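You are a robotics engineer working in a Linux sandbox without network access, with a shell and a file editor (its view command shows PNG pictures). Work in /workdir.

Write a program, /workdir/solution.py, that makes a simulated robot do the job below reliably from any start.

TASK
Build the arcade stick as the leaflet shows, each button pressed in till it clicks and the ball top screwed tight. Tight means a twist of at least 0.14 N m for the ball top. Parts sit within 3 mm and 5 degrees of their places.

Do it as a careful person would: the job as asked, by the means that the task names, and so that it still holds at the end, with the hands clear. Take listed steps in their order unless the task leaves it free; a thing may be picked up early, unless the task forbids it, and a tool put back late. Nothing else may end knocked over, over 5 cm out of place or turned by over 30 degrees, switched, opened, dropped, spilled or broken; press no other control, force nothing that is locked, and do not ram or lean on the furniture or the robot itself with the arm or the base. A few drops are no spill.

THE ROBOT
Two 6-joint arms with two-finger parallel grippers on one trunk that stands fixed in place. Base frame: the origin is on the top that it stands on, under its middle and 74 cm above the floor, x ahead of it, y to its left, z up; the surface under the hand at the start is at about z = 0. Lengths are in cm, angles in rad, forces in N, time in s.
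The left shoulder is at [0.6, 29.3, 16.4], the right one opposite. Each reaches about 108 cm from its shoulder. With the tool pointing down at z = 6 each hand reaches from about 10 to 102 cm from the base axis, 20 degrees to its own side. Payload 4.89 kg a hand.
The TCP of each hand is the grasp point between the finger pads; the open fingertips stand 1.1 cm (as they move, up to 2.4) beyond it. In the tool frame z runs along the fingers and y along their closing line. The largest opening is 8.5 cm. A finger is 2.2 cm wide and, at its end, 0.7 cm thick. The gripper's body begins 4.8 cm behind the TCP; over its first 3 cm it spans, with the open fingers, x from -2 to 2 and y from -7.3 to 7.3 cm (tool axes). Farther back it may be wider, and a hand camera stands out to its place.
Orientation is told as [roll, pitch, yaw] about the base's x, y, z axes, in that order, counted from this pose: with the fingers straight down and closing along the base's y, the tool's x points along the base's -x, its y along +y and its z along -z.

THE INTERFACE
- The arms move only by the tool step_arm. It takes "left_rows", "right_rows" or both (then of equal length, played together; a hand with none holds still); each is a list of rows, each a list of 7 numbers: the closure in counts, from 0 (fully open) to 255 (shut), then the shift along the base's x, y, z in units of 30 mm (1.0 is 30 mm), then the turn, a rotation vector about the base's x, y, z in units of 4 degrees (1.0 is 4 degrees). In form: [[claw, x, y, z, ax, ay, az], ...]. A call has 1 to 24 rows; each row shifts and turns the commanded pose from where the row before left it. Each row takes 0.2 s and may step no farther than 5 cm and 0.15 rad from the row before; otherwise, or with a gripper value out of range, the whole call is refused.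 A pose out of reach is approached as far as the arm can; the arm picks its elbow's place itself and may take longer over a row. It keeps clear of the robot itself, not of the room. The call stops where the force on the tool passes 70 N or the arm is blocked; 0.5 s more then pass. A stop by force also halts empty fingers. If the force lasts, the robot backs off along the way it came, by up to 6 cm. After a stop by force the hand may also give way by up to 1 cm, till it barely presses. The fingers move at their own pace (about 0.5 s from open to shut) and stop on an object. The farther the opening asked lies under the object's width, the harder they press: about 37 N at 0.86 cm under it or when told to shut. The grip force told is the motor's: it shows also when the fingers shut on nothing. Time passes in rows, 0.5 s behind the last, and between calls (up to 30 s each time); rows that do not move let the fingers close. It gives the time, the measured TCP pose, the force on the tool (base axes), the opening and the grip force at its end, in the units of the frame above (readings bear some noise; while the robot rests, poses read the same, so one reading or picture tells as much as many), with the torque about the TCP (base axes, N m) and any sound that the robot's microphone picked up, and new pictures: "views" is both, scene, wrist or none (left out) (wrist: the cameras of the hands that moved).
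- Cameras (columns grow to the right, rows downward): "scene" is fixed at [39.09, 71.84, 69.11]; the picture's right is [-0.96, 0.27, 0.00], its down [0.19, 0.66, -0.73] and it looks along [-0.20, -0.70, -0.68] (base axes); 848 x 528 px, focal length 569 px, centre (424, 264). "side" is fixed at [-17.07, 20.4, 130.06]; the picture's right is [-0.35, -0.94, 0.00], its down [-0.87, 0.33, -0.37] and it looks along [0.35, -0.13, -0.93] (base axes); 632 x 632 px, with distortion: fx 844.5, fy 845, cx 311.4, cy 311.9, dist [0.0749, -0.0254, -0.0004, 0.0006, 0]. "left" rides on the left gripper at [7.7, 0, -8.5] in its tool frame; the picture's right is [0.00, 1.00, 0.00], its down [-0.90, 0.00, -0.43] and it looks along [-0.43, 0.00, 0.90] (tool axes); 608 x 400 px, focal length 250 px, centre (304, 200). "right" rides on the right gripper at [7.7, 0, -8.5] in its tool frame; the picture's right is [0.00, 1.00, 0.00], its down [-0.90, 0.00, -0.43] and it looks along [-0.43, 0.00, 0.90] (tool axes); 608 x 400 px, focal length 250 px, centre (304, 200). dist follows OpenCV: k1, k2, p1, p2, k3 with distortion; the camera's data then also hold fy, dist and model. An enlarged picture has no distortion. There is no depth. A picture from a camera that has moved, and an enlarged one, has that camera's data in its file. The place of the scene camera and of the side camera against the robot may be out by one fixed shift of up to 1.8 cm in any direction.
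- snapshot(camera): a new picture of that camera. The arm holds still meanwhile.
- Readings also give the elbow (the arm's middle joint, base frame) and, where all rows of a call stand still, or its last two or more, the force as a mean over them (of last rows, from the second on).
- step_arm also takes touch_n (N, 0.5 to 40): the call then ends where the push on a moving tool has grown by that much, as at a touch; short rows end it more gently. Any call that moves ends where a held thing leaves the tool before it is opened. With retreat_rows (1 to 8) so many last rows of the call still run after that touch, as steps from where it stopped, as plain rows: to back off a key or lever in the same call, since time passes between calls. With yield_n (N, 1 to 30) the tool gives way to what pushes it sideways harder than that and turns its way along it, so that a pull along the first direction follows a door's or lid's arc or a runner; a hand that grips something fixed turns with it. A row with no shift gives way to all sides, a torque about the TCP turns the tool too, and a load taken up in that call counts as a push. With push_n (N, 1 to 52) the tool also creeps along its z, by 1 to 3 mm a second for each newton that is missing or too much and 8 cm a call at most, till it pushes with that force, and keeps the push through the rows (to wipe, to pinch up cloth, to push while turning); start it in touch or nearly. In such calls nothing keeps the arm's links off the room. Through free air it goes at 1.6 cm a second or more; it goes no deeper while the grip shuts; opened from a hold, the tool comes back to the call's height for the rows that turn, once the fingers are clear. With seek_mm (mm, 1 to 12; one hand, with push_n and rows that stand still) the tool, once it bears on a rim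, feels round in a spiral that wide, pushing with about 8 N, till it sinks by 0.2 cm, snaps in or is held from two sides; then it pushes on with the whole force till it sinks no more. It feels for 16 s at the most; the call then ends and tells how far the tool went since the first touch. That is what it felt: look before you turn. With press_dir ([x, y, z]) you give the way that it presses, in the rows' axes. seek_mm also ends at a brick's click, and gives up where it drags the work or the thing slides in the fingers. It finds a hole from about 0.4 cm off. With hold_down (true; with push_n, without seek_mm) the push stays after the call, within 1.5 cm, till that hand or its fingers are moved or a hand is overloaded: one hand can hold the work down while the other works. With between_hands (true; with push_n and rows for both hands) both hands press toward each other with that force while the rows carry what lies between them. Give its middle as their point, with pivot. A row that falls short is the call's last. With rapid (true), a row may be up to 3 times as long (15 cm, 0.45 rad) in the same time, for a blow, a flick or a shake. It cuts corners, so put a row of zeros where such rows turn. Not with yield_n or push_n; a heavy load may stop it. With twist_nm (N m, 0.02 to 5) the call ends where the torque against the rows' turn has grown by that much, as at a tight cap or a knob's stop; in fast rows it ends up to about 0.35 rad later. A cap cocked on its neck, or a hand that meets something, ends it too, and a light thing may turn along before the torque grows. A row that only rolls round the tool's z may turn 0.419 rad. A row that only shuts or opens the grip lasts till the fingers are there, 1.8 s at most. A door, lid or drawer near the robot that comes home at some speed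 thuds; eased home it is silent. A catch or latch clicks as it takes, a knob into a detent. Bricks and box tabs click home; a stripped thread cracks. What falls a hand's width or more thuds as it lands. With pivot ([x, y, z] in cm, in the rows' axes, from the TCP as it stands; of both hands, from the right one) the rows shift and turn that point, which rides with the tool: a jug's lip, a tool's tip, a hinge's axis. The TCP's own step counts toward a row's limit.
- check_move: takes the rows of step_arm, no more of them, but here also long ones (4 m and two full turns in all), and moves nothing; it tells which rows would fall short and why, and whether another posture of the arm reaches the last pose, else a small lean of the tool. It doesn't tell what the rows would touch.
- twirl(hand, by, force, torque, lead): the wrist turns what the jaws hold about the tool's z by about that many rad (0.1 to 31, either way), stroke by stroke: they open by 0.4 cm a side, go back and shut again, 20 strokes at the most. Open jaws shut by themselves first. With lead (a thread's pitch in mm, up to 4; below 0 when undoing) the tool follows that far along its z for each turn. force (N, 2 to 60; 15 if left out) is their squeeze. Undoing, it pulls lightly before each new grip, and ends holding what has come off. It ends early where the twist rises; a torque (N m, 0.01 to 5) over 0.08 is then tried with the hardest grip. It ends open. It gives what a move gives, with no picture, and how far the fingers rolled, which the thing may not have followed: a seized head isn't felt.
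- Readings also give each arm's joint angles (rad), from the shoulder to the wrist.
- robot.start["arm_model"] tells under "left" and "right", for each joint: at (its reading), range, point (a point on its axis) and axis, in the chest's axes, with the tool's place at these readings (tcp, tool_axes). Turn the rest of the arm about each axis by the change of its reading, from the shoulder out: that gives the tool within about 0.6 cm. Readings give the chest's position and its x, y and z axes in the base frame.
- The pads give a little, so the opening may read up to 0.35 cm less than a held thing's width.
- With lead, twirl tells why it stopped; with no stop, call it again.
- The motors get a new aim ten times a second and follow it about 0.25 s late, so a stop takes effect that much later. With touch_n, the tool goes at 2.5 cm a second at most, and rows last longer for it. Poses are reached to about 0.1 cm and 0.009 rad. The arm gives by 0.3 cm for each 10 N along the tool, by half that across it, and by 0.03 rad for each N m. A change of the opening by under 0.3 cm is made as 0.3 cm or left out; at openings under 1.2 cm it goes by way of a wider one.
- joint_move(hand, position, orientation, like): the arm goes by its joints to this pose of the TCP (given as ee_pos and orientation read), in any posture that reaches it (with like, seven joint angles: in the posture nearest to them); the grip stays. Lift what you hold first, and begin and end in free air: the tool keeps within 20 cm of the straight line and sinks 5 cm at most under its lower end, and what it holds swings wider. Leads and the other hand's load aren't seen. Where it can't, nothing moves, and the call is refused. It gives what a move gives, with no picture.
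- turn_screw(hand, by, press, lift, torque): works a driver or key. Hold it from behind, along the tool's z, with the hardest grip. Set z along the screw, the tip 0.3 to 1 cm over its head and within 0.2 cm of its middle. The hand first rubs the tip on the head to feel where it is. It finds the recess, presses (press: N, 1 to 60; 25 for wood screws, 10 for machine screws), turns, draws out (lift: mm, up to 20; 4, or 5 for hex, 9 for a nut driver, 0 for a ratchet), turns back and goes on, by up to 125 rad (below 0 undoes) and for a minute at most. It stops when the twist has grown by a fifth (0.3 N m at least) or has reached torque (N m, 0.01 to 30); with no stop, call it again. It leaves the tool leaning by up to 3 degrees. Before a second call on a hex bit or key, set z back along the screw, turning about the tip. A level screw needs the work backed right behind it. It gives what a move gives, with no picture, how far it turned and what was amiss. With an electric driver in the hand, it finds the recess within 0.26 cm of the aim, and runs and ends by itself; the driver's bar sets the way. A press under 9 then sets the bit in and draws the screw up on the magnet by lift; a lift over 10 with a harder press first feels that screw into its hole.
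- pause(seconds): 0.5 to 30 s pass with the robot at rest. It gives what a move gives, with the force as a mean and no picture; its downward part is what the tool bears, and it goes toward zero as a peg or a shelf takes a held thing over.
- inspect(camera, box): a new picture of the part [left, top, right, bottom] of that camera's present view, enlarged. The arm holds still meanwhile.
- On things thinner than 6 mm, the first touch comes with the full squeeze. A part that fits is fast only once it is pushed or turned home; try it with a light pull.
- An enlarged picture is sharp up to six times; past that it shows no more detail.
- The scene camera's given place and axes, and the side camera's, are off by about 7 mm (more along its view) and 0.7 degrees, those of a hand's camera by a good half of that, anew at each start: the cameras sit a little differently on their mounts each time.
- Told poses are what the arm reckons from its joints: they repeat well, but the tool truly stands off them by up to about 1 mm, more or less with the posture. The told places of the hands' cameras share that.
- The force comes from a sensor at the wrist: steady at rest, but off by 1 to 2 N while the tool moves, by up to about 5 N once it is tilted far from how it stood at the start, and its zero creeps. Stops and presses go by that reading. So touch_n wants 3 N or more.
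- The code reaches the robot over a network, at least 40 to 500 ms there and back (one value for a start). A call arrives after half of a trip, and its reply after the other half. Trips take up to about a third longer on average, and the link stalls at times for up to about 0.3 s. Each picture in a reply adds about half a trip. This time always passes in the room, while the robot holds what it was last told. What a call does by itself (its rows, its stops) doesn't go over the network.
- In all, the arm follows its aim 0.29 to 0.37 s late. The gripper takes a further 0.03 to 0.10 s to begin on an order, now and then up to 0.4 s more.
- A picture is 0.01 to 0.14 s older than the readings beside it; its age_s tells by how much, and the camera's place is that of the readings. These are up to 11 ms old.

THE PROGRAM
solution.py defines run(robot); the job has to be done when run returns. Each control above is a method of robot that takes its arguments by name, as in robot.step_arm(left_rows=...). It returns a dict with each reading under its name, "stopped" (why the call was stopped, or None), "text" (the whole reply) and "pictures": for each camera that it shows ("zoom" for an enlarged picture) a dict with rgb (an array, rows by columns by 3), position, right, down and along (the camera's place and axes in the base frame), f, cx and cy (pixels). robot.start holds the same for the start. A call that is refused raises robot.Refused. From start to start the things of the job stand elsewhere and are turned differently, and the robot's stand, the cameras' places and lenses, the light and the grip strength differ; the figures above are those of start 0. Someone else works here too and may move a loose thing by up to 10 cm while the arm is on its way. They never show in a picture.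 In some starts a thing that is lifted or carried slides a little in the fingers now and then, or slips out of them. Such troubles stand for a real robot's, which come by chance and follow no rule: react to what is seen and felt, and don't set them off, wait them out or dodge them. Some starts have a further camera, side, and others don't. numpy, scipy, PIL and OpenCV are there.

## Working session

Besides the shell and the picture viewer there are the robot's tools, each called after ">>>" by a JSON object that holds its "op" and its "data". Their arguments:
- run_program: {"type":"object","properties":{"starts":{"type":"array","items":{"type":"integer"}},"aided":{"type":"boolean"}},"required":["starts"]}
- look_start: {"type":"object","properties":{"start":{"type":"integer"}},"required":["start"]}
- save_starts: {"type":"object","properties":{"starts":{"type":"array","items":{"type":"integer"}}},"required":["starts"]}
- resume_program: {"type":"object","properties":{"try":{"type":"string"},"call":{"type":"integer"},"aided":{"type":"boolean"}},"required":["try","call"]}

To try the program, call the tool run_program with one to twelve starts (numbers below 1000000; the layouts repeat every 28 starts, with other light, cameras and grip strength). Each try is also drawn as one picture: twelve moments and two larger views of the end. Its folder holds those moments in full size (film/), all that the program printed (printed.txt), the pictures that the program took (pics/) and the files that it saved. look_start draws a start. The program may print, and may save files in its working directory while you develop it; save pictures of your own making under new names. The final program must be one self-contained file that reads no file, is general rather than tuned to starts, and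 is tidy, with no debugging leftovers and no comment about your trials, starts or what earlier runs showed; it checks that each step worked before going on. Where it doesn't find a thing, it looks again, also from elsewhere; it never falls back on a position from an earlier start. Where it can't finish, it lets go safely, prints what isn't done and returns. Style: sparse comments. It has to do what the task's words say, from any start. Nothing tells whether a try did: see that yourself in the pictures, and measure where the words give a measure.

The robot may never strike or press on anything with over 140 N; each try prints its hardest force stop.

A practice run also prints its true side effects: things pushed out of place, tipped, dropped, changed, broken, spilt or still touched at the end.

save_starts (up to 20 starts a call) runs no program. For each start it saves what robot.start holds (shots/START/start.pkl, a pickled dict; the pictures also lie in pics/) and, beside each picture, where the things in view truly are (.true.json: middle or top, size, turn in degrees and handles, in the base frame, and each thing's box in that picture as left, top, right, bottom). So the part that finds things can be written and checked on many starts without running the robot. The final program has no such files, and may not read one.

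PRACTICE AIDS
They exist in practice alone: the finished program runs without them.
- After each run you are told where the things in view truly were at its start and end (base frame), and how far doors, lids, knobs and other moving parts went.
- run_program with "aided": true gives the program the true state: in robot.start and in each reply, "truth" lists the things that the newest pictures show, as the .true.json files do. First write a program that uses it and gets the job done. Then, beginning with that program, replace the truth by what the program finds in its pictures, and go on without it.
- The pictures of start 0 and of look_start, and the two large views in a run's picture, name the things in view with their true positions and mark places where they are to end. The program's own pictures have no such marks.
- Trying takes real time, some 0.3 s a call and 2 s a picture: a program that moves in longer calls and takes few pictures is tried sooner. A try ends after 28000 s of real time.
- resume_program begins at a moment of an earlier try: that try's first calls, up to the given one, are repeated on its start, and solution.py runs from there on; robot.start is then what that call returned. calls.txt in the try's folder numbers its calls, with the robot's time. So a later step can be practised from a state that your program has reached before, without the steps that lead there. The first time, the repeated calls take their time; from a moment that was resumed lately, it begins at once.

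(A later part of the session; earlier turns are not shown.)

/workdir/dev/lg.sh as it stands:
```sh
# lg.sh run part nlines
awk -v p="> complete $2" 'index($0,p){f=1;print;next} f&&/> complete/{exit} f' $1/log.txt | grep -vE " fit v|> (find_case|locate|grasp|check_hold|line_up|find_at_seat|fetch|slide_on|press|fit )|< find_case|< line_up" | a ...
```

>>> {"op": "run_program", "data": {"starts": [50,51,52,56,62,63,64,65,66,67,68,69], "aided": false}}

```text
start 50: the program ran to its end; ended at 552 s after 315 calls; force stops 0; side effects: none; picture: runs/028_start50/film.png
truly, at the start (base frame, cm): arcade stick case middle [25.1, 8.3, 4.3], turned -97.0 degrees; shaft sleeve middle [23.3, 39.7, 1.6], turned 138.0 degrees; dust washer middle [25.0, 32.8, 1.7], turned -90.0 degrees; large red button middle [30.6, -19.0, 1.9], turned -90.0 degrees; large yellow button middle [30.6, -24.6, 1.9], turned -90.0 degrees; large green button middle [24.8, -13.4, 1.9], turned -90.0 degrees; large blue button middle [24.8, -24.6, 1.9], turned -90.0 degrees; large orange button middle [23.7, -19.8, 1.9], turned -179.0 degrees; large purple button middle [30.6, -13.4, 1.9], turned -90.0 degrees; small white button middle [31.0, 30.0, 1.9], turned -90.0 degrees; small teal button middle [30.4, 40.0, 1.9], turned -161.0 degrees; ball top middle [25.0, 27.6, 2.3], turned -90.0 degrees; arcade stick leaflet middle [52.7, -3.1, 13.3], turned -93.0 degrees; button tray middle [28.0, -19.0, 1.5], turned -90.0 degrees; lever tray middle [28.0, 33.0, 1.5], turned -90.0 degrees; orange t-shirt middle [29.8, -43.0, 3.0], its own corners (two of the hem, then the upper outer ends) [[22.1, -41.0, 0.2], [28.8, -45.9, 0.5], [28.6, -51.6, 0.1], [24.3, -34.1, 0.1]],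 the middle of its top edge [39.6, -45.5, 0.9], 18% lying open
truly, at the end (base frame, cm): arcade stick case middle [24.9, 8.3, 4.3], turned -97.0 degrees; shaft sleeve middle [25.3, 16.1, 6.4], turned 112.0 degrees; dust washer middle [25.2, 16.0, 5.3], turned -44.0 degrees; large red button middle [25.6, 7.4, 4.6], turned -54.0 degrees; large yellow button middle [26.4, 3.7, 4.6], turned -89.0 degrees; large green button middle [25.7, 0.0, 4.6], turned -91.0 degrees; large blue button middle [21.8, 8.2, 4.6], turned -54.0 degrees; large orange button middle [22.6, 4.5, 4.6], turned -179.0 degrees; large purple button middle [21.9, 0.9, 4.6], turned -90.0 degrees; small white button middle [30.8, 9.0, 4.6], turned -76.0 degrees; small teal button middle [30.4, 5.6, 4.6], turned -157.0 degrees; ball top middle [25.2, 16.1, 9.3], turned -39.0 degrees; lever tray middle [28.0, 33.0, 1.5], turned -90.0 degrees; arcade stick leaflet middle [52.7, -3.1, 13.3], turned -93.0 degrees; button tray middle [28.0, -19.0, 1.5], turned -90.0 degrees
all parts are fitted and the ball top is tight

start 51: the program ran to its end; ended at 557 s after 319 calls; force stops 0; side effects: none; picture: runs/028_start51/film.png
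truly, at the start (base frame, cm): arcade stick case middle [22.9, 7.1, 4.3], turned -47.0 degrees; shaft sleeve middle [25.9, 38.3, 1.6], turned -88.0 degrees; dust washer middle [26.1, 32.9, 1.7], turned -88.0 degrees; large red button middle [30.6, -19.0, 1.9], turned -90.0 degrees; large yellow button middle [30.6, -24.6, 1.9], turned -90.0 degrees; large green button middle [24.8, -13.4, 1.9], turned -90.0 degrees; large blue button middle [24.8, -24.6, 1.9], turned -90.0 degrees; large orange button middle [23.3, -19.6, 1.9], turned -69.0 degrees; large purple button middle [30.6, -13.4, 1.9], turned -90.0 degrees; small white button middle [32.2, 30.3, 1.9], turned -88.0 degrees; small teal button middle [32.6, 38.5, 1.9], turned 88.0 degrees; ball top middle [26.3, 27.7, 2.3], turned -88.0 degrees; arcade stick leaflet middle [50.0, 12.1, 13.3], turned -89.0 degrees; game board middle [58.0, 23.0, 58.6], turned -90.0 degrees; button tray middle [28.0, -19.0, 1.5], turned -90.0 degrees; lever tray middle [29.1, 33.2, 1.5], turned -88.0 degrees
truly, at the end (base frame, cm): arcade stick case middle [22.8, 7.1, 4.3], turned -46.0 degrees; shaft sleeve middle [16.9, 12.3, 6.4], turned -87.0 degrees; dust washer middle [17.0, 12.3, 5.3], turned -42.0 degrees; large red button middle [23.9, 7.1, 4.6], turned -55.0 degrees; large yellow button middle [27.3, 5.3, 4.6], turned -90.0 degrees; large green button middle [29.7, 2.5, 4.6], turned -89.0 degrees; large blue button middle [20.8, 4.7, 4.6], turned -67.0 degrees; large orange button middle [24.2, 2.9, 4.6], turned -68.0 degrees; large purple button middle [26.6, 0.1, 4.6], turned -90.0 degrees; small white button middle [26.0, 12.1, 4.6], turned -87.0 degrees; small teal button middle [28.3, 9.7, 4.6], turned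 88.0 degrees; ball top middle [16.9, 12.3, 9.3], turned -120.0 degrees; lever tray middle [29.1, 33.1, 1.5], turned -88.0 degrees; arcade stick leaflet middle [50.0, 12.1, 13.3], turned -89.0 degrees; button tray middle [28.0, -19.0, 1.5], turned -90.0 degrees
all parts are fitted and the ball top is tight

start 52: the program ran to its end; ended at 564 s after 393 calls; force stops 0; side effects: none; picture: runs/028_start52/film.png
truly, at the start (base frame, cm): arcade stick case middle [30.9, -8.9, 4.3], turned -96.0 degrees; shaft sleeve middle [25.5, 23.5, 1.6], turned -170.0 degrees; dust washer middle [25.0, 16.6, 1.7], turned -83.0 degrees; large red button middle [30.6, -34.0, 1.9], turned -90.0 degrees; large yellow button middle [30.6, -39.6, 1.9], turned -90.0 degrees; large green button middle [24.8, -28.4, 1.9], turned -90.0 degrees; large blue button middle [24.8, -39.6, 1.9], turned -90.0 degrees; large orange button middle [24.8, -34.0, 1.9], turned -90.0 degrees; large purple button middle [30.6, -28.4, 1.9], turned -90.0 degrees; small white button middle [31.3, 14.5, 1.9], turned -83.0 degrees; small teal button middle [30.6, 20.4, 1.9], turned -83.0 degrees; ball top middle [25.6, 11.4, 2.3], turned -83.0 degrees; game board middle [58.0, 8.0, 58.6], turned -90.0 degrees; orange t-shirt middle [29.9, -58.0, 3.0], its own corners (two of the hem, then the upper outer ends) [[22.1, -55.9, 0.2], [28.8, -60.9, 0.5], [28.6, -66.5, 0.1], [24.3, -49.1, 0.1]], the middle of its top edge [39.6, -60.5, 0.9], 18% lying open; arcade stick leaflet middle [54.1, -12.3, 13.3], turned -87.0 degrees; button tray middle [28.0, -34.0, 1.5], turned -90.0 degrees
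truly, at the end (base frame, cm): arcade stick case middle [30.8, -8.9, 4.3], turned -96.0 degrees; shaft sleeve middle [31.0, -1.0, 6.4], turned -167.0 degrees; dust washer middle [31.1, -1.0, 5.3], turned -49.0 degrees; large red button middle [31.5, -9.8, 4.6], turned -55.0 degrees; large yellow button middle [32.3, -13.5, 4.6], turned -89.0 degrees; large green button middle [31.8, -17.1, 4.6], turned -142.0 degrees; large blue button middle [27.7, -9.0, 4.6], turned -134.0 degrees; large orange button middle [28.5, -12.7, 4.6], turned -90.0 degrees; large purple button middle [27.9, -16.3, 4.6], turned -93.0 degrees; small white button middle [36.7, -8.1, 4.6], turned -81.0 degrees; small teal button middle [36.4, -11.5, 4.6], turned -85.0 degrees; ball top middle [31.0, -1.1, 9.3], turned -92.0 degrees; arcade stick leaflet middle [54.1, -12.3, 13.3], turned -87.0 degrees; lever tray middle [27.9, 17.1, 1.5], turned -83.0 degrees; button tray middle [28.0, -34.0, 1.5], turned -90.0 degrees; game board middle [58.0, 8.0, 58.6], turned -90.0 degrees
all parts are fitted and the ball top is tight

start 56: the program ran to its end; ended at 588 s after 313 calls; force stops 0; side effects: none; picture: runs/028_start56/film.png
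truly, at the start (base frame, cm): arcade stick case middle [26.9, 6.9, 4.3], turned -91.0 degrees; shaft sleeve middle [28.7, 40.6, 1.6], turned -168.0 degrees; dust washer middle [25.0, 32.8, 1.7], turned -90.0 degrees; large red button middle [31.4, -19.0, 1.9], turned -88.0 degrees; large yellow button middle [31.5, -24.6, 1.9], turned -88.0 degrees; large green button middle [25.4, -13.5, 1.9], turned -88.0 degrees; large blue button middle [25.7, -24.7, 1.9], turned -88.0 degrees; large orange button middle [25.6, -19.1, 1.9], turned -88.0 degrees; large purple button middle [31.2, -13.4, 1.9], turned -88.0 degrees; small white button middle [31.0, 30.0, 1.9], turned -90.0 degrees; small teal button middle [23.3, 37.9, 1.9], turned -88.0 degrees; ball top middle [25.0, 27.6, 2.3], turned -90.0 degrees; arcade stick leaflet middle [52.7, 15.5, 13.3], turned -86.0 degrees; button tray middle [28.8, -19.0, 1.5], turned -88.0 degrees; lever tray middle [28.0, 33.0, 1.5], turned -90.0 degrees; orange t-shirt middle [29.8, -43.0, 3.0], its own corners (two of the hem, then the upper outer ends) [[22.1, -41.0, 0.2], [28.8, -45.9, 0.5], [28.6, -51.6, 0.1], [24.3, -34.1, 0.1]], the middle of its top edge [39.6, -45.5, 0.9], 18% lying open
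truly, at the end (base frame, cm): arcade stick case middle [26.9, 6.9, 4.3], turned -91.0 degrees; shaft sleeve middle [26.3, 14.6, 6.4], turned -164.0 degrees; dust washer middle [26.3, 14.7, 5.3], turned -44.0 degrees; large red button middle [27.7, 6.1, 4.6], turned -51.0 degrees; large yellow button middle [28.8, 2.4, 4.6], turned -90.0 degrees; large green button middle [28.6, -1.3, 4.6], turned -53.0 degrees; large blue button middle [23.8, 6.5, 4.6], turned -53.0 degrees; large orange button middle [24.9, 2.9, 4.6], turned -89.0 degrees; large purple button middle [24.7, -0.8, 4.6], turned -88.0 degrees; small white button middle [32.7, 8.2, 4.6], turned -90.0 degrees; small teal button middle [32.6, 4.8, 4.6], turned -116.0 degrees; ball top middle [26.3, 14.7, 9.3], turned -40.0 degrees; arcade stick leaflet middle [52.7, 15.5, 13.3], turned -86.0 degrees; lever tray middle [28.0, 33.0, 1.5], turned -90.0 degrees; button tray middle [28.8, -19.0, 1.5], turned -88.0 degrees
all parts are fitted and the ball top is tight

start 62: the program ran to its end; ended at 597 s after 326 calls; force stops 0; side effects: none; picture: runs/028_start62/film.png
truly, at the start (base frame, cm): arcade stick case middle [26.6, 8.0, 4.3], turned -99.0 degrees; shaft sleeve middle [27.2, 37.1, 1.6], turned -49.0 degrees; dust washer middle [25.0, 32.8, 1.7], turned -90.0 degrees; large red button middle [30.2, -18.6, 1.9], turned -88.0 degrees; large yellow button middle [30.4, -24.2, 1.9], turned -88.0 degrees; large green button middle [24.2, -13.2, 1.9], turned -88.0 degrees; large blue button middle [24.7, -24.4, 1.9], turned -88.0 degrees; large orange button middle [23.1, -18.8, 1.9], turned -167.0 degrees; large purple button middle [30.0, -13.0, 1.9], turned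 -88.0 degrees; small white button middle [31.0, 30.0, 1.9], turned -90.0 degrees; small teal button middle [31.6, 40.5, 1.9], turned 91.0 degrees; ball top middle [25.0, 27.6, 2.3], turned -90.0 degrees; game board middle [58.0, 23.0, 58.6], turned -90.0 degrees; arcade stick leaflet middle [52.1, 14.6, 13.3], turned -94.0 degrees; button tray middle [27.6, -18.7, 1.5], turned -88.0 degrees; lever tray middle [28.0, 33.0, 1.5], turned -90.0 degrees
truly, at the end (base frame, cm): arcade stick case middle [26.6, 8.0, 4.3], turned -99.0 degrees; shaft sleeve middle [27.2, 15.8, 6.4], turned -51.0 degrees; dust washer middle [27.1, 15.8, 5.3], turned -44.0 degrees; large red button middle [27.2, 7.1, 4.6], turned -46.0 degrees; large yellow button middle [27.8, 3.3, 4.6], turned -90.0 degrees; large green button middle [27.1, -0.3, 4.6], turned -111.0 degrees; large blue button middle [23.4, 8.1, 4.6], turned -75.0 degrees; large orange button middle [24.0, 4.4, 4.6], turned -168.0 degrees; large purple button middle [23.3, 0.7, 4.6], turned -91.0 degrees; small white button middle [32.5, 8.5, 4.6], turned -90.0 degrees; small teal button middle [32.0, 5.1, 4.6], turned 94.0 degrees; ball top middle [27.2, 15.8, 9.3], turned -35.0 degrees; arcade stick leaflet middle [52.1, 14.6, 13.3], turned -94.0 degrees; lever tray middle [28.0, 33.1, 1.5], turned -90.0 degrees; button tray middle [27.6, -18.7, 1.5], turned -88.0 degrees; game board middle [58.0, 23.0, 58.6], turned -90.0 degrees
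all parts are fitted and the ball top is tight

start 63: the program ran to its end; ended at 952 s after 582 calls; force stops 0; side effects: none; picture: runs/028_start63/film.png
truly, at the start (base frame, cm): arcade stick case middle [23.1, 8.0, 4.3], turned 178.0 degrees; shaft sleeve middle [25.1, 42.3, 1.6], turned -88.0 degrees; dust washer middle [25.3, 36.9, 1.7], turned -88.0 degrees; large red button middle [30.5, -13.9, 1.9], turned -86.0 degrees; large yellow button middle [30.9, -19.5, 1.9], turned -86.0 degrees; large green button middle [22.9, -9.4, 1.9], turned 21.0 degrees; large blue button middle [25.1, -19.8, 1.9], turned -86.0 degrees; large orange button middle [24.8, -14.2, 1.9], turned -86.0 degrees; large purple button middle [30.2, -8.3, 1.9], turned -86.0 degrees; small white button middle [31.4, 34.3, 1.9], turned -88.0 degrees; small teal button middle [31.7, 38.9, 1.9], turned -107.0 degrees; ball top middle [25.5, 31.7, 2.3], turned -88.0 degrees; arcade stick leaflet middle [50.7, 18.1, 13.3], turned -92.0 degrees; button tray middle [27.9, -14.0, 1.5], turned -86.0 degrees; lever tray middle [28.3, 37.2, 1.5], turned -88.0 degrees; orange t-shirt middle [29.8, -38.0, 3.0], its own corners (two of the hem, then the upper outer ends) [[22.1, -36.0, 0.2], [28.8, -40.9, 0.5], [28.6, -46.6, 0.1], [24.3, -29.1, 0.1]], the middle of its top edge [39.6, -40.5, 0.9], 18% lying open
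truly, at the end (base frame, cm): arcade stick case middle [23.1, 7.9, 4.3], turned 178.0 degrees; shaft sleeve middle [30.9, 8.3, 6.4], turned -88.0 degrees; dust washer middle [30.9, 8.4, 5.3], turned -22.0 degrees; large red button middle [22.3, 7.1, 4.6], turned -120.0 degrees; large yellow button middle [18.6, 6.0, 4.6], turned -87.0 degrees; large green button middle [14.9, 6.4, 4.6], turned 43.0 degrees; large blue button middle [22.8, 11.0, 4.6], turned -45.0 degrees; large orange button middle [19.2, 9.9, 4.6], turned -90.0 degrees; large purple button middle [15.5, 10.2, 4.6], turned -87.0 degrees; small white button middle [24.3, 2.1, 4.6], turned -122.0 degrees; small teal button middle [20.9, 2.2, 4.6], turned -108.0 degrees; ball top middle [30.9, 8.3, 9.3], turned 19.0 degrees; arcade stick leaflet middle [50.7, 18.1, 13.3], turned -92.0 degrees; button tray middle [27.9, -14.0, 1.5], turned -86.0 degrees; lever tray middle [28.3, 37.1, 1.5], turned -88.0 degrees
the fingers met something beside the dust washer
the ball top did not come tight
the ball top would not go into place
all parts are fitted and the ball top is tight

start 64: the program ran to its end; ended at 648 s after 334 calls; force stops 0; side effects: none; picture: runs/028_start64/film.png
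truly, at the start (base frame, cm): arcade stick case middle [24.0, 7.2, 4.3], turned 73.0 degrees; shaft sleeve middle [26.3, 37.8, 1.6], turned 147.0 degrees; dust washer middle [25.0, 32.8, 1.7], turned -90.0 degrees; large red button middle [30.6, -19.0, 1.9], turned -90.0 degrees; large yellow button middle [30.6, -24.6, 1.9], turned -90.0 degrees; large green button middle [24.8, -13.4, 1.9], turned -90.0 degrees; large blue button middle [24.8, -24.6, 1.9], turned -90.0 degrees; large orange button middle [24.8, -19.0, 1.9], turned -90.0 degrees; large purple button middle [30.6, -13.4, 1.9], turned -90.0 degrees; small white button middle [31.0, 30.0, 1.9], turned -90.0 degrees; small teal button middle [31.0, 36.0, 1.9], turned -90.0 degrees; ball top middle [25.0, 27.6, 2.3], turned -90.0 degrees; lever tray middle [28.0, 33.0, 1.5], turned -90.0 degrees; arcade stick leaflet middle [54.4, -1.6, 13.3], turned -93.0 degrees; button tray middle [28.0, -19.0, 1.5], turned -90.0 degrees; orange t-shirt middle [29.8, -43.0, 3.0], its own corners (two of the hem, then the upper outer ends) [[22.1, -41.0, 0.2], [28.8, -45.9, 0.5], [28.6, -51.6, 0.1], [24.3, -34.1, 0.1]], the middle of its top edge [39.6, -45.5, 0.9], 18% lying open
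truly, at the end (base frame, cm): arcade stick case middle [23.8, 7.1, 4.3], turned 72.0 degrees; shaft sleeve middle [22.0, -0.5, 6.4], turned 151.0 degrees; dust washer middle [22.0, -0.5, 5.3], turned -45.0 degrees; large red button middle [23.3, 8.1, 4.6], turned -57.0 degrees; large yellow button middle [23.3, 11.9, 4.6], turned -91.0 degrees; large green button middle [24.6, 15.3, 4.6], turned -56.0 degrees; large blue button middle [26.9, 6.5, 4.6], turned -60.0 degrees; large orange button middle [26.9, 10.3, 4.6], turned -90.0 degrees; large purple button middle [28.2, 13.8, 4.6], turned -90.0 degrees; small white button middle [17.9, 7.5, 4.6], turned -91.0 degrees; small teal button middle [18.9, 10.8, 4.6], turned -83.0 degrees; ball top middle [22.0, -0.5, 9.3], turned -44.0 degrees; button tray middle [28.0, -19.0, 1.5], turned -90.0 degrees; arcade stick leaflet middle [54.4, -1.6, 13.3], turned -93.0 degrees; lever tray middle [28.0, 33.0, 1.5], turned -90.0 degrees
the large purple button is not where it was
all parts are fitted and the ball top is tight

start 65: the program ran to its end; ended at 614 s after 353 calls; force stops 0; side effects: none; picture: runs/028_start65/film.png
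truly, at the start (base frame, cm): arcade stick case middle [23.0, 1.5, 4.3], turned 147.0 degrees; shaft sleeve middle [25.0, 35.9, 1.6], turned -15.0 degrees; dust washer middle [25.0, 27.8, 1.7], turned -90.0 degrees; large red button middle [30.6, -24.0, 1.9], turned -90.0 degrees; large yellow button middle [30.6, -29.6, 1.9], turned -90.0 degrees; large green button middle [24.8, -18.4, 1.9], turned -90.0 degrees; large blue button middle [24.8, -29.6, 1.9], turned -90.0 degrees; large orange button middle [24.8, -24.0, 1.9], turned -90.0 degrees; large purple button middle [30.6, -18.4, 1.9], turned -90.0 degrees; small white button middle [31.0, 25.0, 1.9], turned -90.0 degrees; small teal button middle [29.9, 32.1, 1.9], turned -95.0 degrees; ball top middle [25.0, 22.6, 2.3], turned -90.0 degrees; game board middle [58.0, 18.0, 58.6], turned -90.0 degrees; arcade stick leaflet middle [52.3, -4.9, 13.3], turned -98.0 degrees; button tray middle [28.0, -24.0, 1.5], turned -90.0 degrees; orange t-shirt middle [29.8, -48.0, 3.0], its own corners (two of the hem, then the upper outer ends) [[22.1, -46.0, 0.2], [28.8, -50.9, 0.5], [28.6, -56.6, 0.1], [24.3, -39.1, 0.1]], the middle of its top edge [39.6, -50.5, 0.9], 18% lying open
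truly, at the end (base frame, cm): arcade stick case middle [22.9, 1.3, 4.3], turned 146.0 degrees; shaft sleeve middle [29.7, -2.5, 6.4], turned -21.0 degrees; dust washer middle [29.7, -2.5, 5.3], turned -45.0 degrees; large red button middle [21.8, 1.1, 4.6], turned -56.0 degrees; large yellow button middle [18.2, 2.2, 4.6], turned -91.0 degrees; large green button middle [15.2, 4.4, 4.6], turned -57.0 degrees; large blue button middle [24.4, 4.1, 4.6], turned -56.0 degrees; large orange button middle [20.7, 5.2, 4.6], turned -96.0 degrees; large purple button middle [17.8, 7.4, 4.6], turned -90.0 degrees; small white button middle [20.8, -4.2, 4.6], turned -91.0 degrees; small teal button middle [18.0, -2.3, 4.6], turned -100.0 degrees; ball top middle [29.7, -2.5, 9.3], turned -39.0 degrees; arcade stick leaflet middle [52.3, -4.9, 13.3], turned -98.0 degrees; button tray middle [28.0, -24.0, 1.5], turned -90.0 degrees; lever tray middle [28.0, 27.9, 1.5], turned -90.0 degrees
all parts are fitted and the ball top is tight

start 66: the program ran to its end; ended at 658 s after 401 calls; force stops 0; side effects: none; picture: runs/028_start66/film.png
truly, at the start (base frame, cm): arcade stick case middle [24.3, -9.5, 4.3], turned 9.0 degrees; shaft sleeve middle [22.4, 23.8, 1.6], turned -157.0 degrees; dust washer middle [25.0, 17.8, 1.7], turned -90.0 degrees; large red button middle [30.6, -34.0, 1.9], turned -90.0 degrees; large yellow button middle [30.6, -39.6, 1.9], turned -90.0 degrees; large green button middle [24.8, -28.4, 1.9], turned -90.0 degrees; large blue button middle [24.8, -39.6, 1.9], turned -90.0 degrees; large orange button middle [24.8, -34.0, 1.9], turned -90.0 degrees; large purple button middle [30.6, -28.4, 1.9], turned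 -90.0 degrees; small white button middle [31.0, 15.0, 1.9], turned -90.0 degrees; small teal button middle [32.2, 21.9, 1.9], turned 148.0 degrees; ball top middle [25.0, 12.6, 2.3], turned -90.0 degrees; arcade stick leaflet middle [53.9, -16.6, 13.3], turned -87.0 degrees; button tray middle [28.0, -34.0, 1.5], turned -90.0 degrees; orange t-shirt middle [29.9, -58.0, 3.0], its own corners (two of the hem, then the upper outer ends) [[22.1, -55.9, 0.2], [28.8, -60.9, 0.5], [28.6, -66.5, 0.1], [24.3, -49.1, 0.1]], the middle of its top edge [39.6, -60.5, 0.9], 18% lying open; lever tray middle [28.0, 18.0, 1.5], turned -90.0 degrees
truly, at the end (base frame, cm): arcade stick case middle [24.1, -9.7, 4.3], turned 10.0 degrees; shaft sleeve middle [16.5, -11.7, 6.4], turned -157.0 degrees; dust washer middle [16.5, -11.7, 5.3], turned -43.0 degrees; large red button middle [24.8, -8.8, 4.6], turned -55.0 degrees; large yellow button middle [28.1, -7.0, 4.6], turned -89.0 degrees; large green button middle [31.8, -6.6, 4.6], turned -124.0 degrees; large blue button middle [25.1, -12.7, 4.6], turned -154.0 degrees; large orange button middle [28.4, -10.9, 4.6], turned -89.0 degrees; large purple button middle [32.1, -10.5, 4.6], turned -89.0 degrees; small white button middle [21.8, -4.3, 4.6], turned -86.0 degrees; small teal button middle [25.1, -3.7, 4.6], turned 147.0 degrees; ball top middle [16.6, -11.7, 9.3], turned -38.0 degrees; button tray middle [28.0, -34.0, 1.5], turned -90.0 degrees; lever tray middle [28.0, 18.0, 1.5], turned -90.0 degrees; arcade stick leaflet middle [53.9, -16.6, 13.3], turned -87.0 degrees
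the ball top does not sit in its place
all parts are fitted and the ball top is tight

start 67: the program ran to its end; ended at 621 s after 338 calls; force stops 0; side effects: none; picture: runs/028_start67/film.png
truly, at the start (base frame, cm): arcade stick case middle [26.4, 6.6, 4.3], turned -76.0 degrees; shaft sleeve middle [25.2, 40.8, 1.6], turned -75.0 degrees; dust washer middle [25.0, 32.8, 1.7], turned -90.0 degrees; large red button middle [30.6, -19.0, 1.9], turned -90.0 degrees; large yellow button middle [30.6, -24.6, 1.9], turned -90.0 degrees; large green button middle [24.8, -13.4, 1.9], turned -90.0 degrees; large blue button middle [24.8, -24.6, 1.9], turned -90.0 degrees; large orange button middle [24.8, -19.0, 1.9], turned -90.0 degrees; large purple button middle [30.6, -13.4, 1.9], turned -90.0 degrees; small white button middle [31.0, 30.0, 1.9], turned -90.0 degrees; small teal button middle [28.8, 38.3, 1.9], turned 74.0 degrees; ball top middle [25.0, 27.6, 2.3], turned -90.0 degrees; arcade stick leaflet middle [53.8, 16.1, 13.3], turned -103.0 degrees; button tray middle [28.0, -19.0, 1.5], turned -90.0 degrees; lever tray middle [28.0, 33.0, 1.5], turned -90.0 degrees; orange t-shirt middle [29.8, -43.0, 3.0], its own corners (two of the hem, then the upper outer ends) [[22.1, -41.0, 0.2], [28.8, -45.9, 0.5], [28.6, -51.6, 0.1], [24.3, -34.1, 0.1]], the middle of its top edge [39.6, -45.5, 0.9], 18% lying open
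truly, at the end (base frame, cm): arcade stick case middle [26.4, 6.6, 4.3], turned -76.0 degrees; shaft sleeve middle [23.9, 14.0, 6.4], turned -71.0 degrees; dust washer middle [23.9, 13.9, 5.3], turned -90.0 degrees; large red button middle [27.3, 6.0, 4.6], turned -124.0 degrees; large yellow button middle [29.4, 2.8, 4.6], turned -123.0 degrees; large green button middle [30.1, -0.8, 4.6], turned -56.0 degrees; large blue button middle [23.4, 5.5, 4.6], turned -55.0 degrees; large orange button middle [25.5, 2.3, 4.6], turned -87.0 degrees; large purple button middle [26.2, -1.4, 4.6], turned -54.0 degrees; small white button middle [31.6, 9.4, 4.6], turned -91.0 degrees; small teal button middle [32.5, 6.1, 4.6], turned 75.0 degrees; ball top middle [23.9, 14.0, 9.3], turned -144.0 degrees; lever tray middle [28.0, 33.0, 1.5], turned -90.0 degrees; arcade stick leaflet middle [53.8, 16.1, 13.3], turned -103.0 degrees; button tray middle [28.0, -19.0, 1.5], turned -90.0 degrees
all parts are fitted and the ball top is tight

start 68: the program ran to its end; ended at 620 s after 322 calls; force stops 0; side effects: none; picture: runs/028_start68/film.png
truly, at the start (base frame, cm): arcade stick case middle [23.1, 4.1, 4.3], turned 159.0 degrees; shaft sleeve middle [22.3, 39.0, 1.6], turned 160.0 degrees; dust washer middle [25.3, 32.0, 1.7], turned -86.0 degrees; large red button middle [30.6, -19.0, 1.9], turned -90.0 degrees; large yellow button middle [30.6, -24.6, 1.9], turned -90.0 degrees; large green button middle [24.8, -13.4, 1.9], turned -90.0 degrees; large blue button middle [24.8, -24.6, 1.9], turned -90.0 degrees; large orange button middle [24.8, -19.0, 1.9], turned -90.0 degrees; large purple button middle [30.6, -13.4, 1.9], turned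 -90.0 degrees; small white button middle [31.5, 29.6, 1.9], turned -86.0 degrees; small teal button middle [31.6, 34.2, 1.9], turned -100.0 degrees; ball top middle [25.7, 26.8, 2.3], turned -86.0 degrees; arcade stick leaflet middle [51.5, 10.0, 13.3], turned -85.0 degrees; button tray middle [28.0, -19.0, 1.5], turned -90.0 degrees; lever tray middle [28.3, 32.4, 1.5], turned -86.0 degrees; orange t-shirt middle [29.8, -43.0, 3.0], its own corners (two of the hem, then the upper outer ends) [[22.1, -41.0, 0.2], [28.8, -45.9, 0.5], [28.6, -51.6, 0.1], [24.3, -34.1, 0.1]], the middle of its top edge [39.6, -45.5, 0.9], 18% lying open
truly, at the end (base frame, cm): arcade stick case middle [23.1, 4.0, 4.3], turned 158.0 degrees; shaft sleeve middle [30.5, 1.7, 6.4], turned 120.0 degrees; dust washer middle [30.6, 1.7, 5.3], turned -41.0 degrees; large red button middle [22.1, 3.5, 4.6], turned -57.0 degrees; large yellow button middle [18.3, 3.7, 4.6], turned -92.0 degrees; large green button middle [14.9, 5.3, 4.6], turned -56.0 degrees; large blue button middle [23.9, 7.0, 4.6], turned -56.0 degrees; large orange button middle [20.1, 7.2, 4.6], turned -89.0 degrees; large purple button middle [16.7, 8.8, 4.6], turned -91.0 degrees; small white button middle [22.3, -1.9, 4.6], turned -44.0 degrees; small teal button middle [19.1, -0.7, 4.6], turned -100.0 degrees; ball top middle [30.6, 1.7, 9.3], turned -37.0 degrees; arcade stick leaflet middle [51.5, 10.0, 13.3], turned -85.0 degrees; button tray middle [28.0, -19.0, 1.5], turned -90.0 degrees; lever tray middle [28.3, 32.4, 1.5], turned -86.0 degrees
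all parts are fitted and the ball top is tight

start 69: the program ran to its end; ended at 685 s after 361 calls; force stops 0; side effects: none; picture: runs/028_start69/film.png
truly, at the start (base frame, cm): arcade stick case middle [26.2, -1.5, 4.3], turned 24.0 degrees; shaft sleeve middle [32.1, 31.0, 1.6], turned 108.0 degrees; dust washer middle [25.0, 22.8, 1.7], turned -90.0 degrees; large red button middle [31.2, -27.9, 1.9], turned -81.0 degrees; large yellow button middle [32.1, -33.4, 1.9], turned -81.0 degrees; large green button middle [25.3, -22.6, 1.9], turned -87.0 degrees; large blue button middle [26.4, -34.4, 1.9], turned -81.0 degrees; large orange button middle [25.5, -28.9, 1.9], turned -81.0 degrees; large purple button middle [30.3, -22.4, 1.9], turned -81.0 degrees; small white button middle [31.0, 20.0, 1.9], turned -90.0 degrees; small teal button middle [31.0, 26.0, 1.9], turned -90.0 degrees; ball top middle [25.0, 17.6, 2.3], turned -90.0 degrees; button tray middle [28.7, -28.3, 1.5], turned -81.0 degrees; arcade stick leaflet middle [53.0, -3.0, 13.3], turned -90.0 degrees; orange t-shirt middle [29.9, -53.0, 3.0], its own corners (two of the hem, then the upper outer ends) [[22.1, -50.9, 0.2], [28.8, -55.9, 0.5], [28.6, -61.5, 0.1], [24.3, -44.1, 0.1]], the middle of its top edge [39.6, -55.5, 0.9], 18% lying open; lever tray middle [28.0, 23.0, 1.5], turned -90.0 degrees
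truly, at the end (base frame, cm): arcade stick case middle [26.1, -1.6, 4.3], turned 24.0 degrees; shaft sleeve middle [19.2, -5.3, 6.4], turned 112.0 degrees; dust washer middle [19.2, -5.3, 5.3], turned -44.0 degrees; large red button middle [26.5, -0.6, 4.6], turned -44.0 degrees; large yellow button middle [29.3, 2.0, 4.6], turned -80.0 degrees; large green button middle [32.7, 3.3, 4.6], turned -88.0 degrees; large blue button middle [27.7, -4.3, 4.6], turned -58.0 degrees; large orange button middle [30.5, -1.7, 4.6], turned -81.0 degrees; large purple button middle [33.9, -0.4, 4.6], turned -81.0 degrees; small white button middle [22.4, 3.1, 4.6], turned -90.0 degrees; small teal button middle [25.5, 4.5, 4.6], turned -88.0 degrees; ball top middle [19.2, -5.4, 9.3], turned -37.0 degrees; button tray middle [28.7, -28.3, 1.5], turned -81.0 degrees; arcade stick leaflet middle [53.0, -3.0, 13.3], turned -90.0 degrees; lever tray middle [28.0, 22.9, 1.5], turned -90.0 degrees
all parts are fitted and the ball top is tight
```

```bash
cd /workdir; cp solution.py dev/sol_028.py; W=230 sh dev/lg.sh runs/028_start63 "dust" 9 | cut -c1-200; W=330 sh dev/lg.sh runs/028_start63 "ball" 900 | grep -vE "fit \(|> " | sed 's/{.hand.*lead.: 1.0}//; s/{.touch_n.: 5.0}/T/' | head -24; echo; W=330 sh dev/lg.sh runs/028_start66 "ball" 900 | grep -vE "fit \(" | sed 's/{.hand.*lead.: 1.0}//; s/{.touch_n.: 5.0}/T/' | sed -n '7,24p'; grep -B4 "ball top does not sit" runs/028_start66/log.txt | head -5 | cut -c1-150
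```

```text
290 328 > complete dust washer
293 331 < locate P([25.36 36.86 1.68] ax[-0.0, -0.0, 1.0] yaw-0.0) 
294 331 choose [25.36 36.86 3.65] rpy [0. 0. 0.] room 13.41 wrist z 28
299 338 {'touch_n': 5.0} [25.39, 36.89, 4.13] F [-0.7, 0.5, -0.4] w 4.68 g 0.0 ['touch']
299 338 SETBACK the fingers met something beside the dust washer
304 345 < find_at_seat None 
307 348 < locate P([25.33 36.79 1.68] ax[-0.0, -0.0, 1.0] yaw-0.0) 
308 348 choose [25.33 36.79 3.64] rpy [ 0. 0. -1.2] room 11.17 wrist z 28
313 357 {'touch_n': 5.0} [25.33, 36.8, 3.61] F [-0.8, -0.5, -0.2] w 4.68 g 0.1 []
347 399 < locate P([25.41 29.45 0.56] ax[0.0, 0.0, 1.0] yaw0.0) 
348 399 choose [25.41 29.45 3.56] rpy [0. 0. 0.] room 6.38 wrist z 28
353 406 T [25.39, 29.39, 3.5] F [-1.1, -0.9, 1.2] w 4.36 g 0.2 []
354 407 < grasp None P([-0.02 0. 2.99] ax[0.002, -0.002, -1.0] yaw-179.8)
356 408 choose [30.81 8.23 10.59] rpy [0. 0. 0.] room 1.52 wrist z 35
358 410 < check_hold None P([ 0.05 -0.02 2.79] ax[0.009, -0.004, -1.0] yaw-179.8)
362 414 T [30.99, 8.33, 11.53] F [-0.8, -0.4, 1.1] w 3.46 g 28.4 ['touch']
363 414 choose [30.97 8.31 10.39] rpy [0. 0. 0.] room 1.50 wrist z 35
366 416 < check_hold None P([ 0.07 -0.07 2.79] ax[0.011, -0.006, -1.0] yaw-179.8)
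370 420 T [31.02, 8.33, 11.53] F [-0.5, -0.6, 0.9] w 3.46 g 27.9 ['touch']
371 431 {'push_n': 8, 'seek_mm': 3, 'press_dir': [0, 0, -1]} [30.97, 7.32, 11.2] F [-2.8, -4.3, 6.7] w 3.46 g 28.3 ['the right tool went since the first touch: [-0.04, -1.04, -0.32]']
372 451 twirl  [31.06, 7.74, 11.02] F [-0.9, -0.9, 0.0] w 0.0 g 25.1 ['fingers rolled: 1.745', 'strokes: 2', 'stopped: the grip shut on nothing']
380 459 SETBACK the ball top did not come tight
385 465 < find_at_seat None 
393 473 < locate P([28.2 6.12 5.36] ax[0.0, -0.0, 1.0] yaw-0.0) 
394 473 choose [28.2 6.12 8.36] rpy [0. 0. 0.] room 0.67 wrist z 33
399 480 T [28.31, 6.08, 8.34] F [-0.7, -0.5, 0.3] w 4.39 g 0.0 []
400 481 < grasp None P([0.01 0. 2.95] ax[-0.0, -0.0, -1.0] yaw-179.8)
402 482 choose [30.89 8.18 10.55] rpy [0. 0. 0.] room 1.52 wrist z 35
404 484 < check_hold None P([ 0.02 -0.03 2.98] ax[0.001, -0.002, -1.0] yaw-179.8)
408 488 T [30.94, 8.33, 11.69] F [-1.0, -0.9, 1.3] w 3.46 g 27.7 ['touch']
409 488 choose [30.9 8.31 10.58] rpy [0. 0. 0.] room 1.49 wrist z 35
412 489 < check_hold None P([-0.02 -0.05 2.98] ax[-0.002, -0.003, -1.0] yaw-179.8)
416 493 T [30.86, 8.28, 11.7] F [-0.9, -0.8, 1.3] w 3.46 g 27.5 ['touch']

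371 430 < check_hold None P([0.1 0.05 2.86] ax[0.009, 0.005, -1.0] yaw-179.9)
375 435 T [16.77, -11.35, 11.21] F [-0.1, 0.7, -0.6] w 3.36 g 31.0 ['touch']
375 435 > screw
376 498 twirl  [16.64, -11.57, 10.9] F [0.4, 0.2, -0.2] w 5.06 g 0.0 ['fingers rolled: 17.453', 'strokes: 7']
377 562 twirl  [16.71, -11.51, 10.74] F [-0.3, 0.3, -0.1] w 5.06 g 0.0 ['fingers rolled: 15.708', 'strokes: 6']
378 620 twirl  [16.64, -11.61, 10.5] F [0.0, 0.5, -0.4] w 5.06 g 0.1 ['fingers rolled: 9.442', 'strokes: 6', 'stopped: the twist at the wrist rose to the torque asked for']
381 624 < screw None twist 0.47
383 625 < find_at_seat None 
383 625 SETBACK the ball top does not sit in its place
387 631 < find_at_seat P([ 16.51 -11.64 7.64] ax[-0.0, 0.0, 1.0] yaw0.0) 
388 631 choose [ 16.51 -11.64 10.65] rpy [0. 0. 0.] room 1.57 wrist z 35
393 638 T [16.54, -11.65, 10.68] F [-0.5, 0.6, -0.1] w 4.35 g 0.0 []
394 639 < grasp None P([0.05 0. 3.03] ax[-0.005, -0.0, -1.0] yaw-180.0)
394 639 > screw
395 651 twirl  [16.52, -11.67, 10.73] F [-0.2, 0.4, -0.5] w 4.99 g 0.1 ['fingers rolled: 0.0', 'strokes: 2', 'stopped: the twist at the wrist rose to the torque asked for']
398 655 < screw None twist 0.43
400 656 < find_at_seat P([ 16.5 -11.63 7.66] ax[-0.0, 0.0, 1.0] yaw0.0) 
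400 656 < fit None 
382  625    > find_at_seat ball top
383  625     fit v86 P([ 16.55 -11.66   7.64] ax[-0.0, -0.0, 1.0] yaw-0.0) q0.95 n108 d [-0.15 -0.38 -0.01]
383  625     fit v86 P([ 16.53 -11.91   8.39] ax[-0.0, -0.0, 1.0] yaw-0.0) q0.18 n108 d [-0.16 -0.63 -0.01]
383  625    < find_at_seat None 
383  625    SETBACK the ball top does not sit in its place
```

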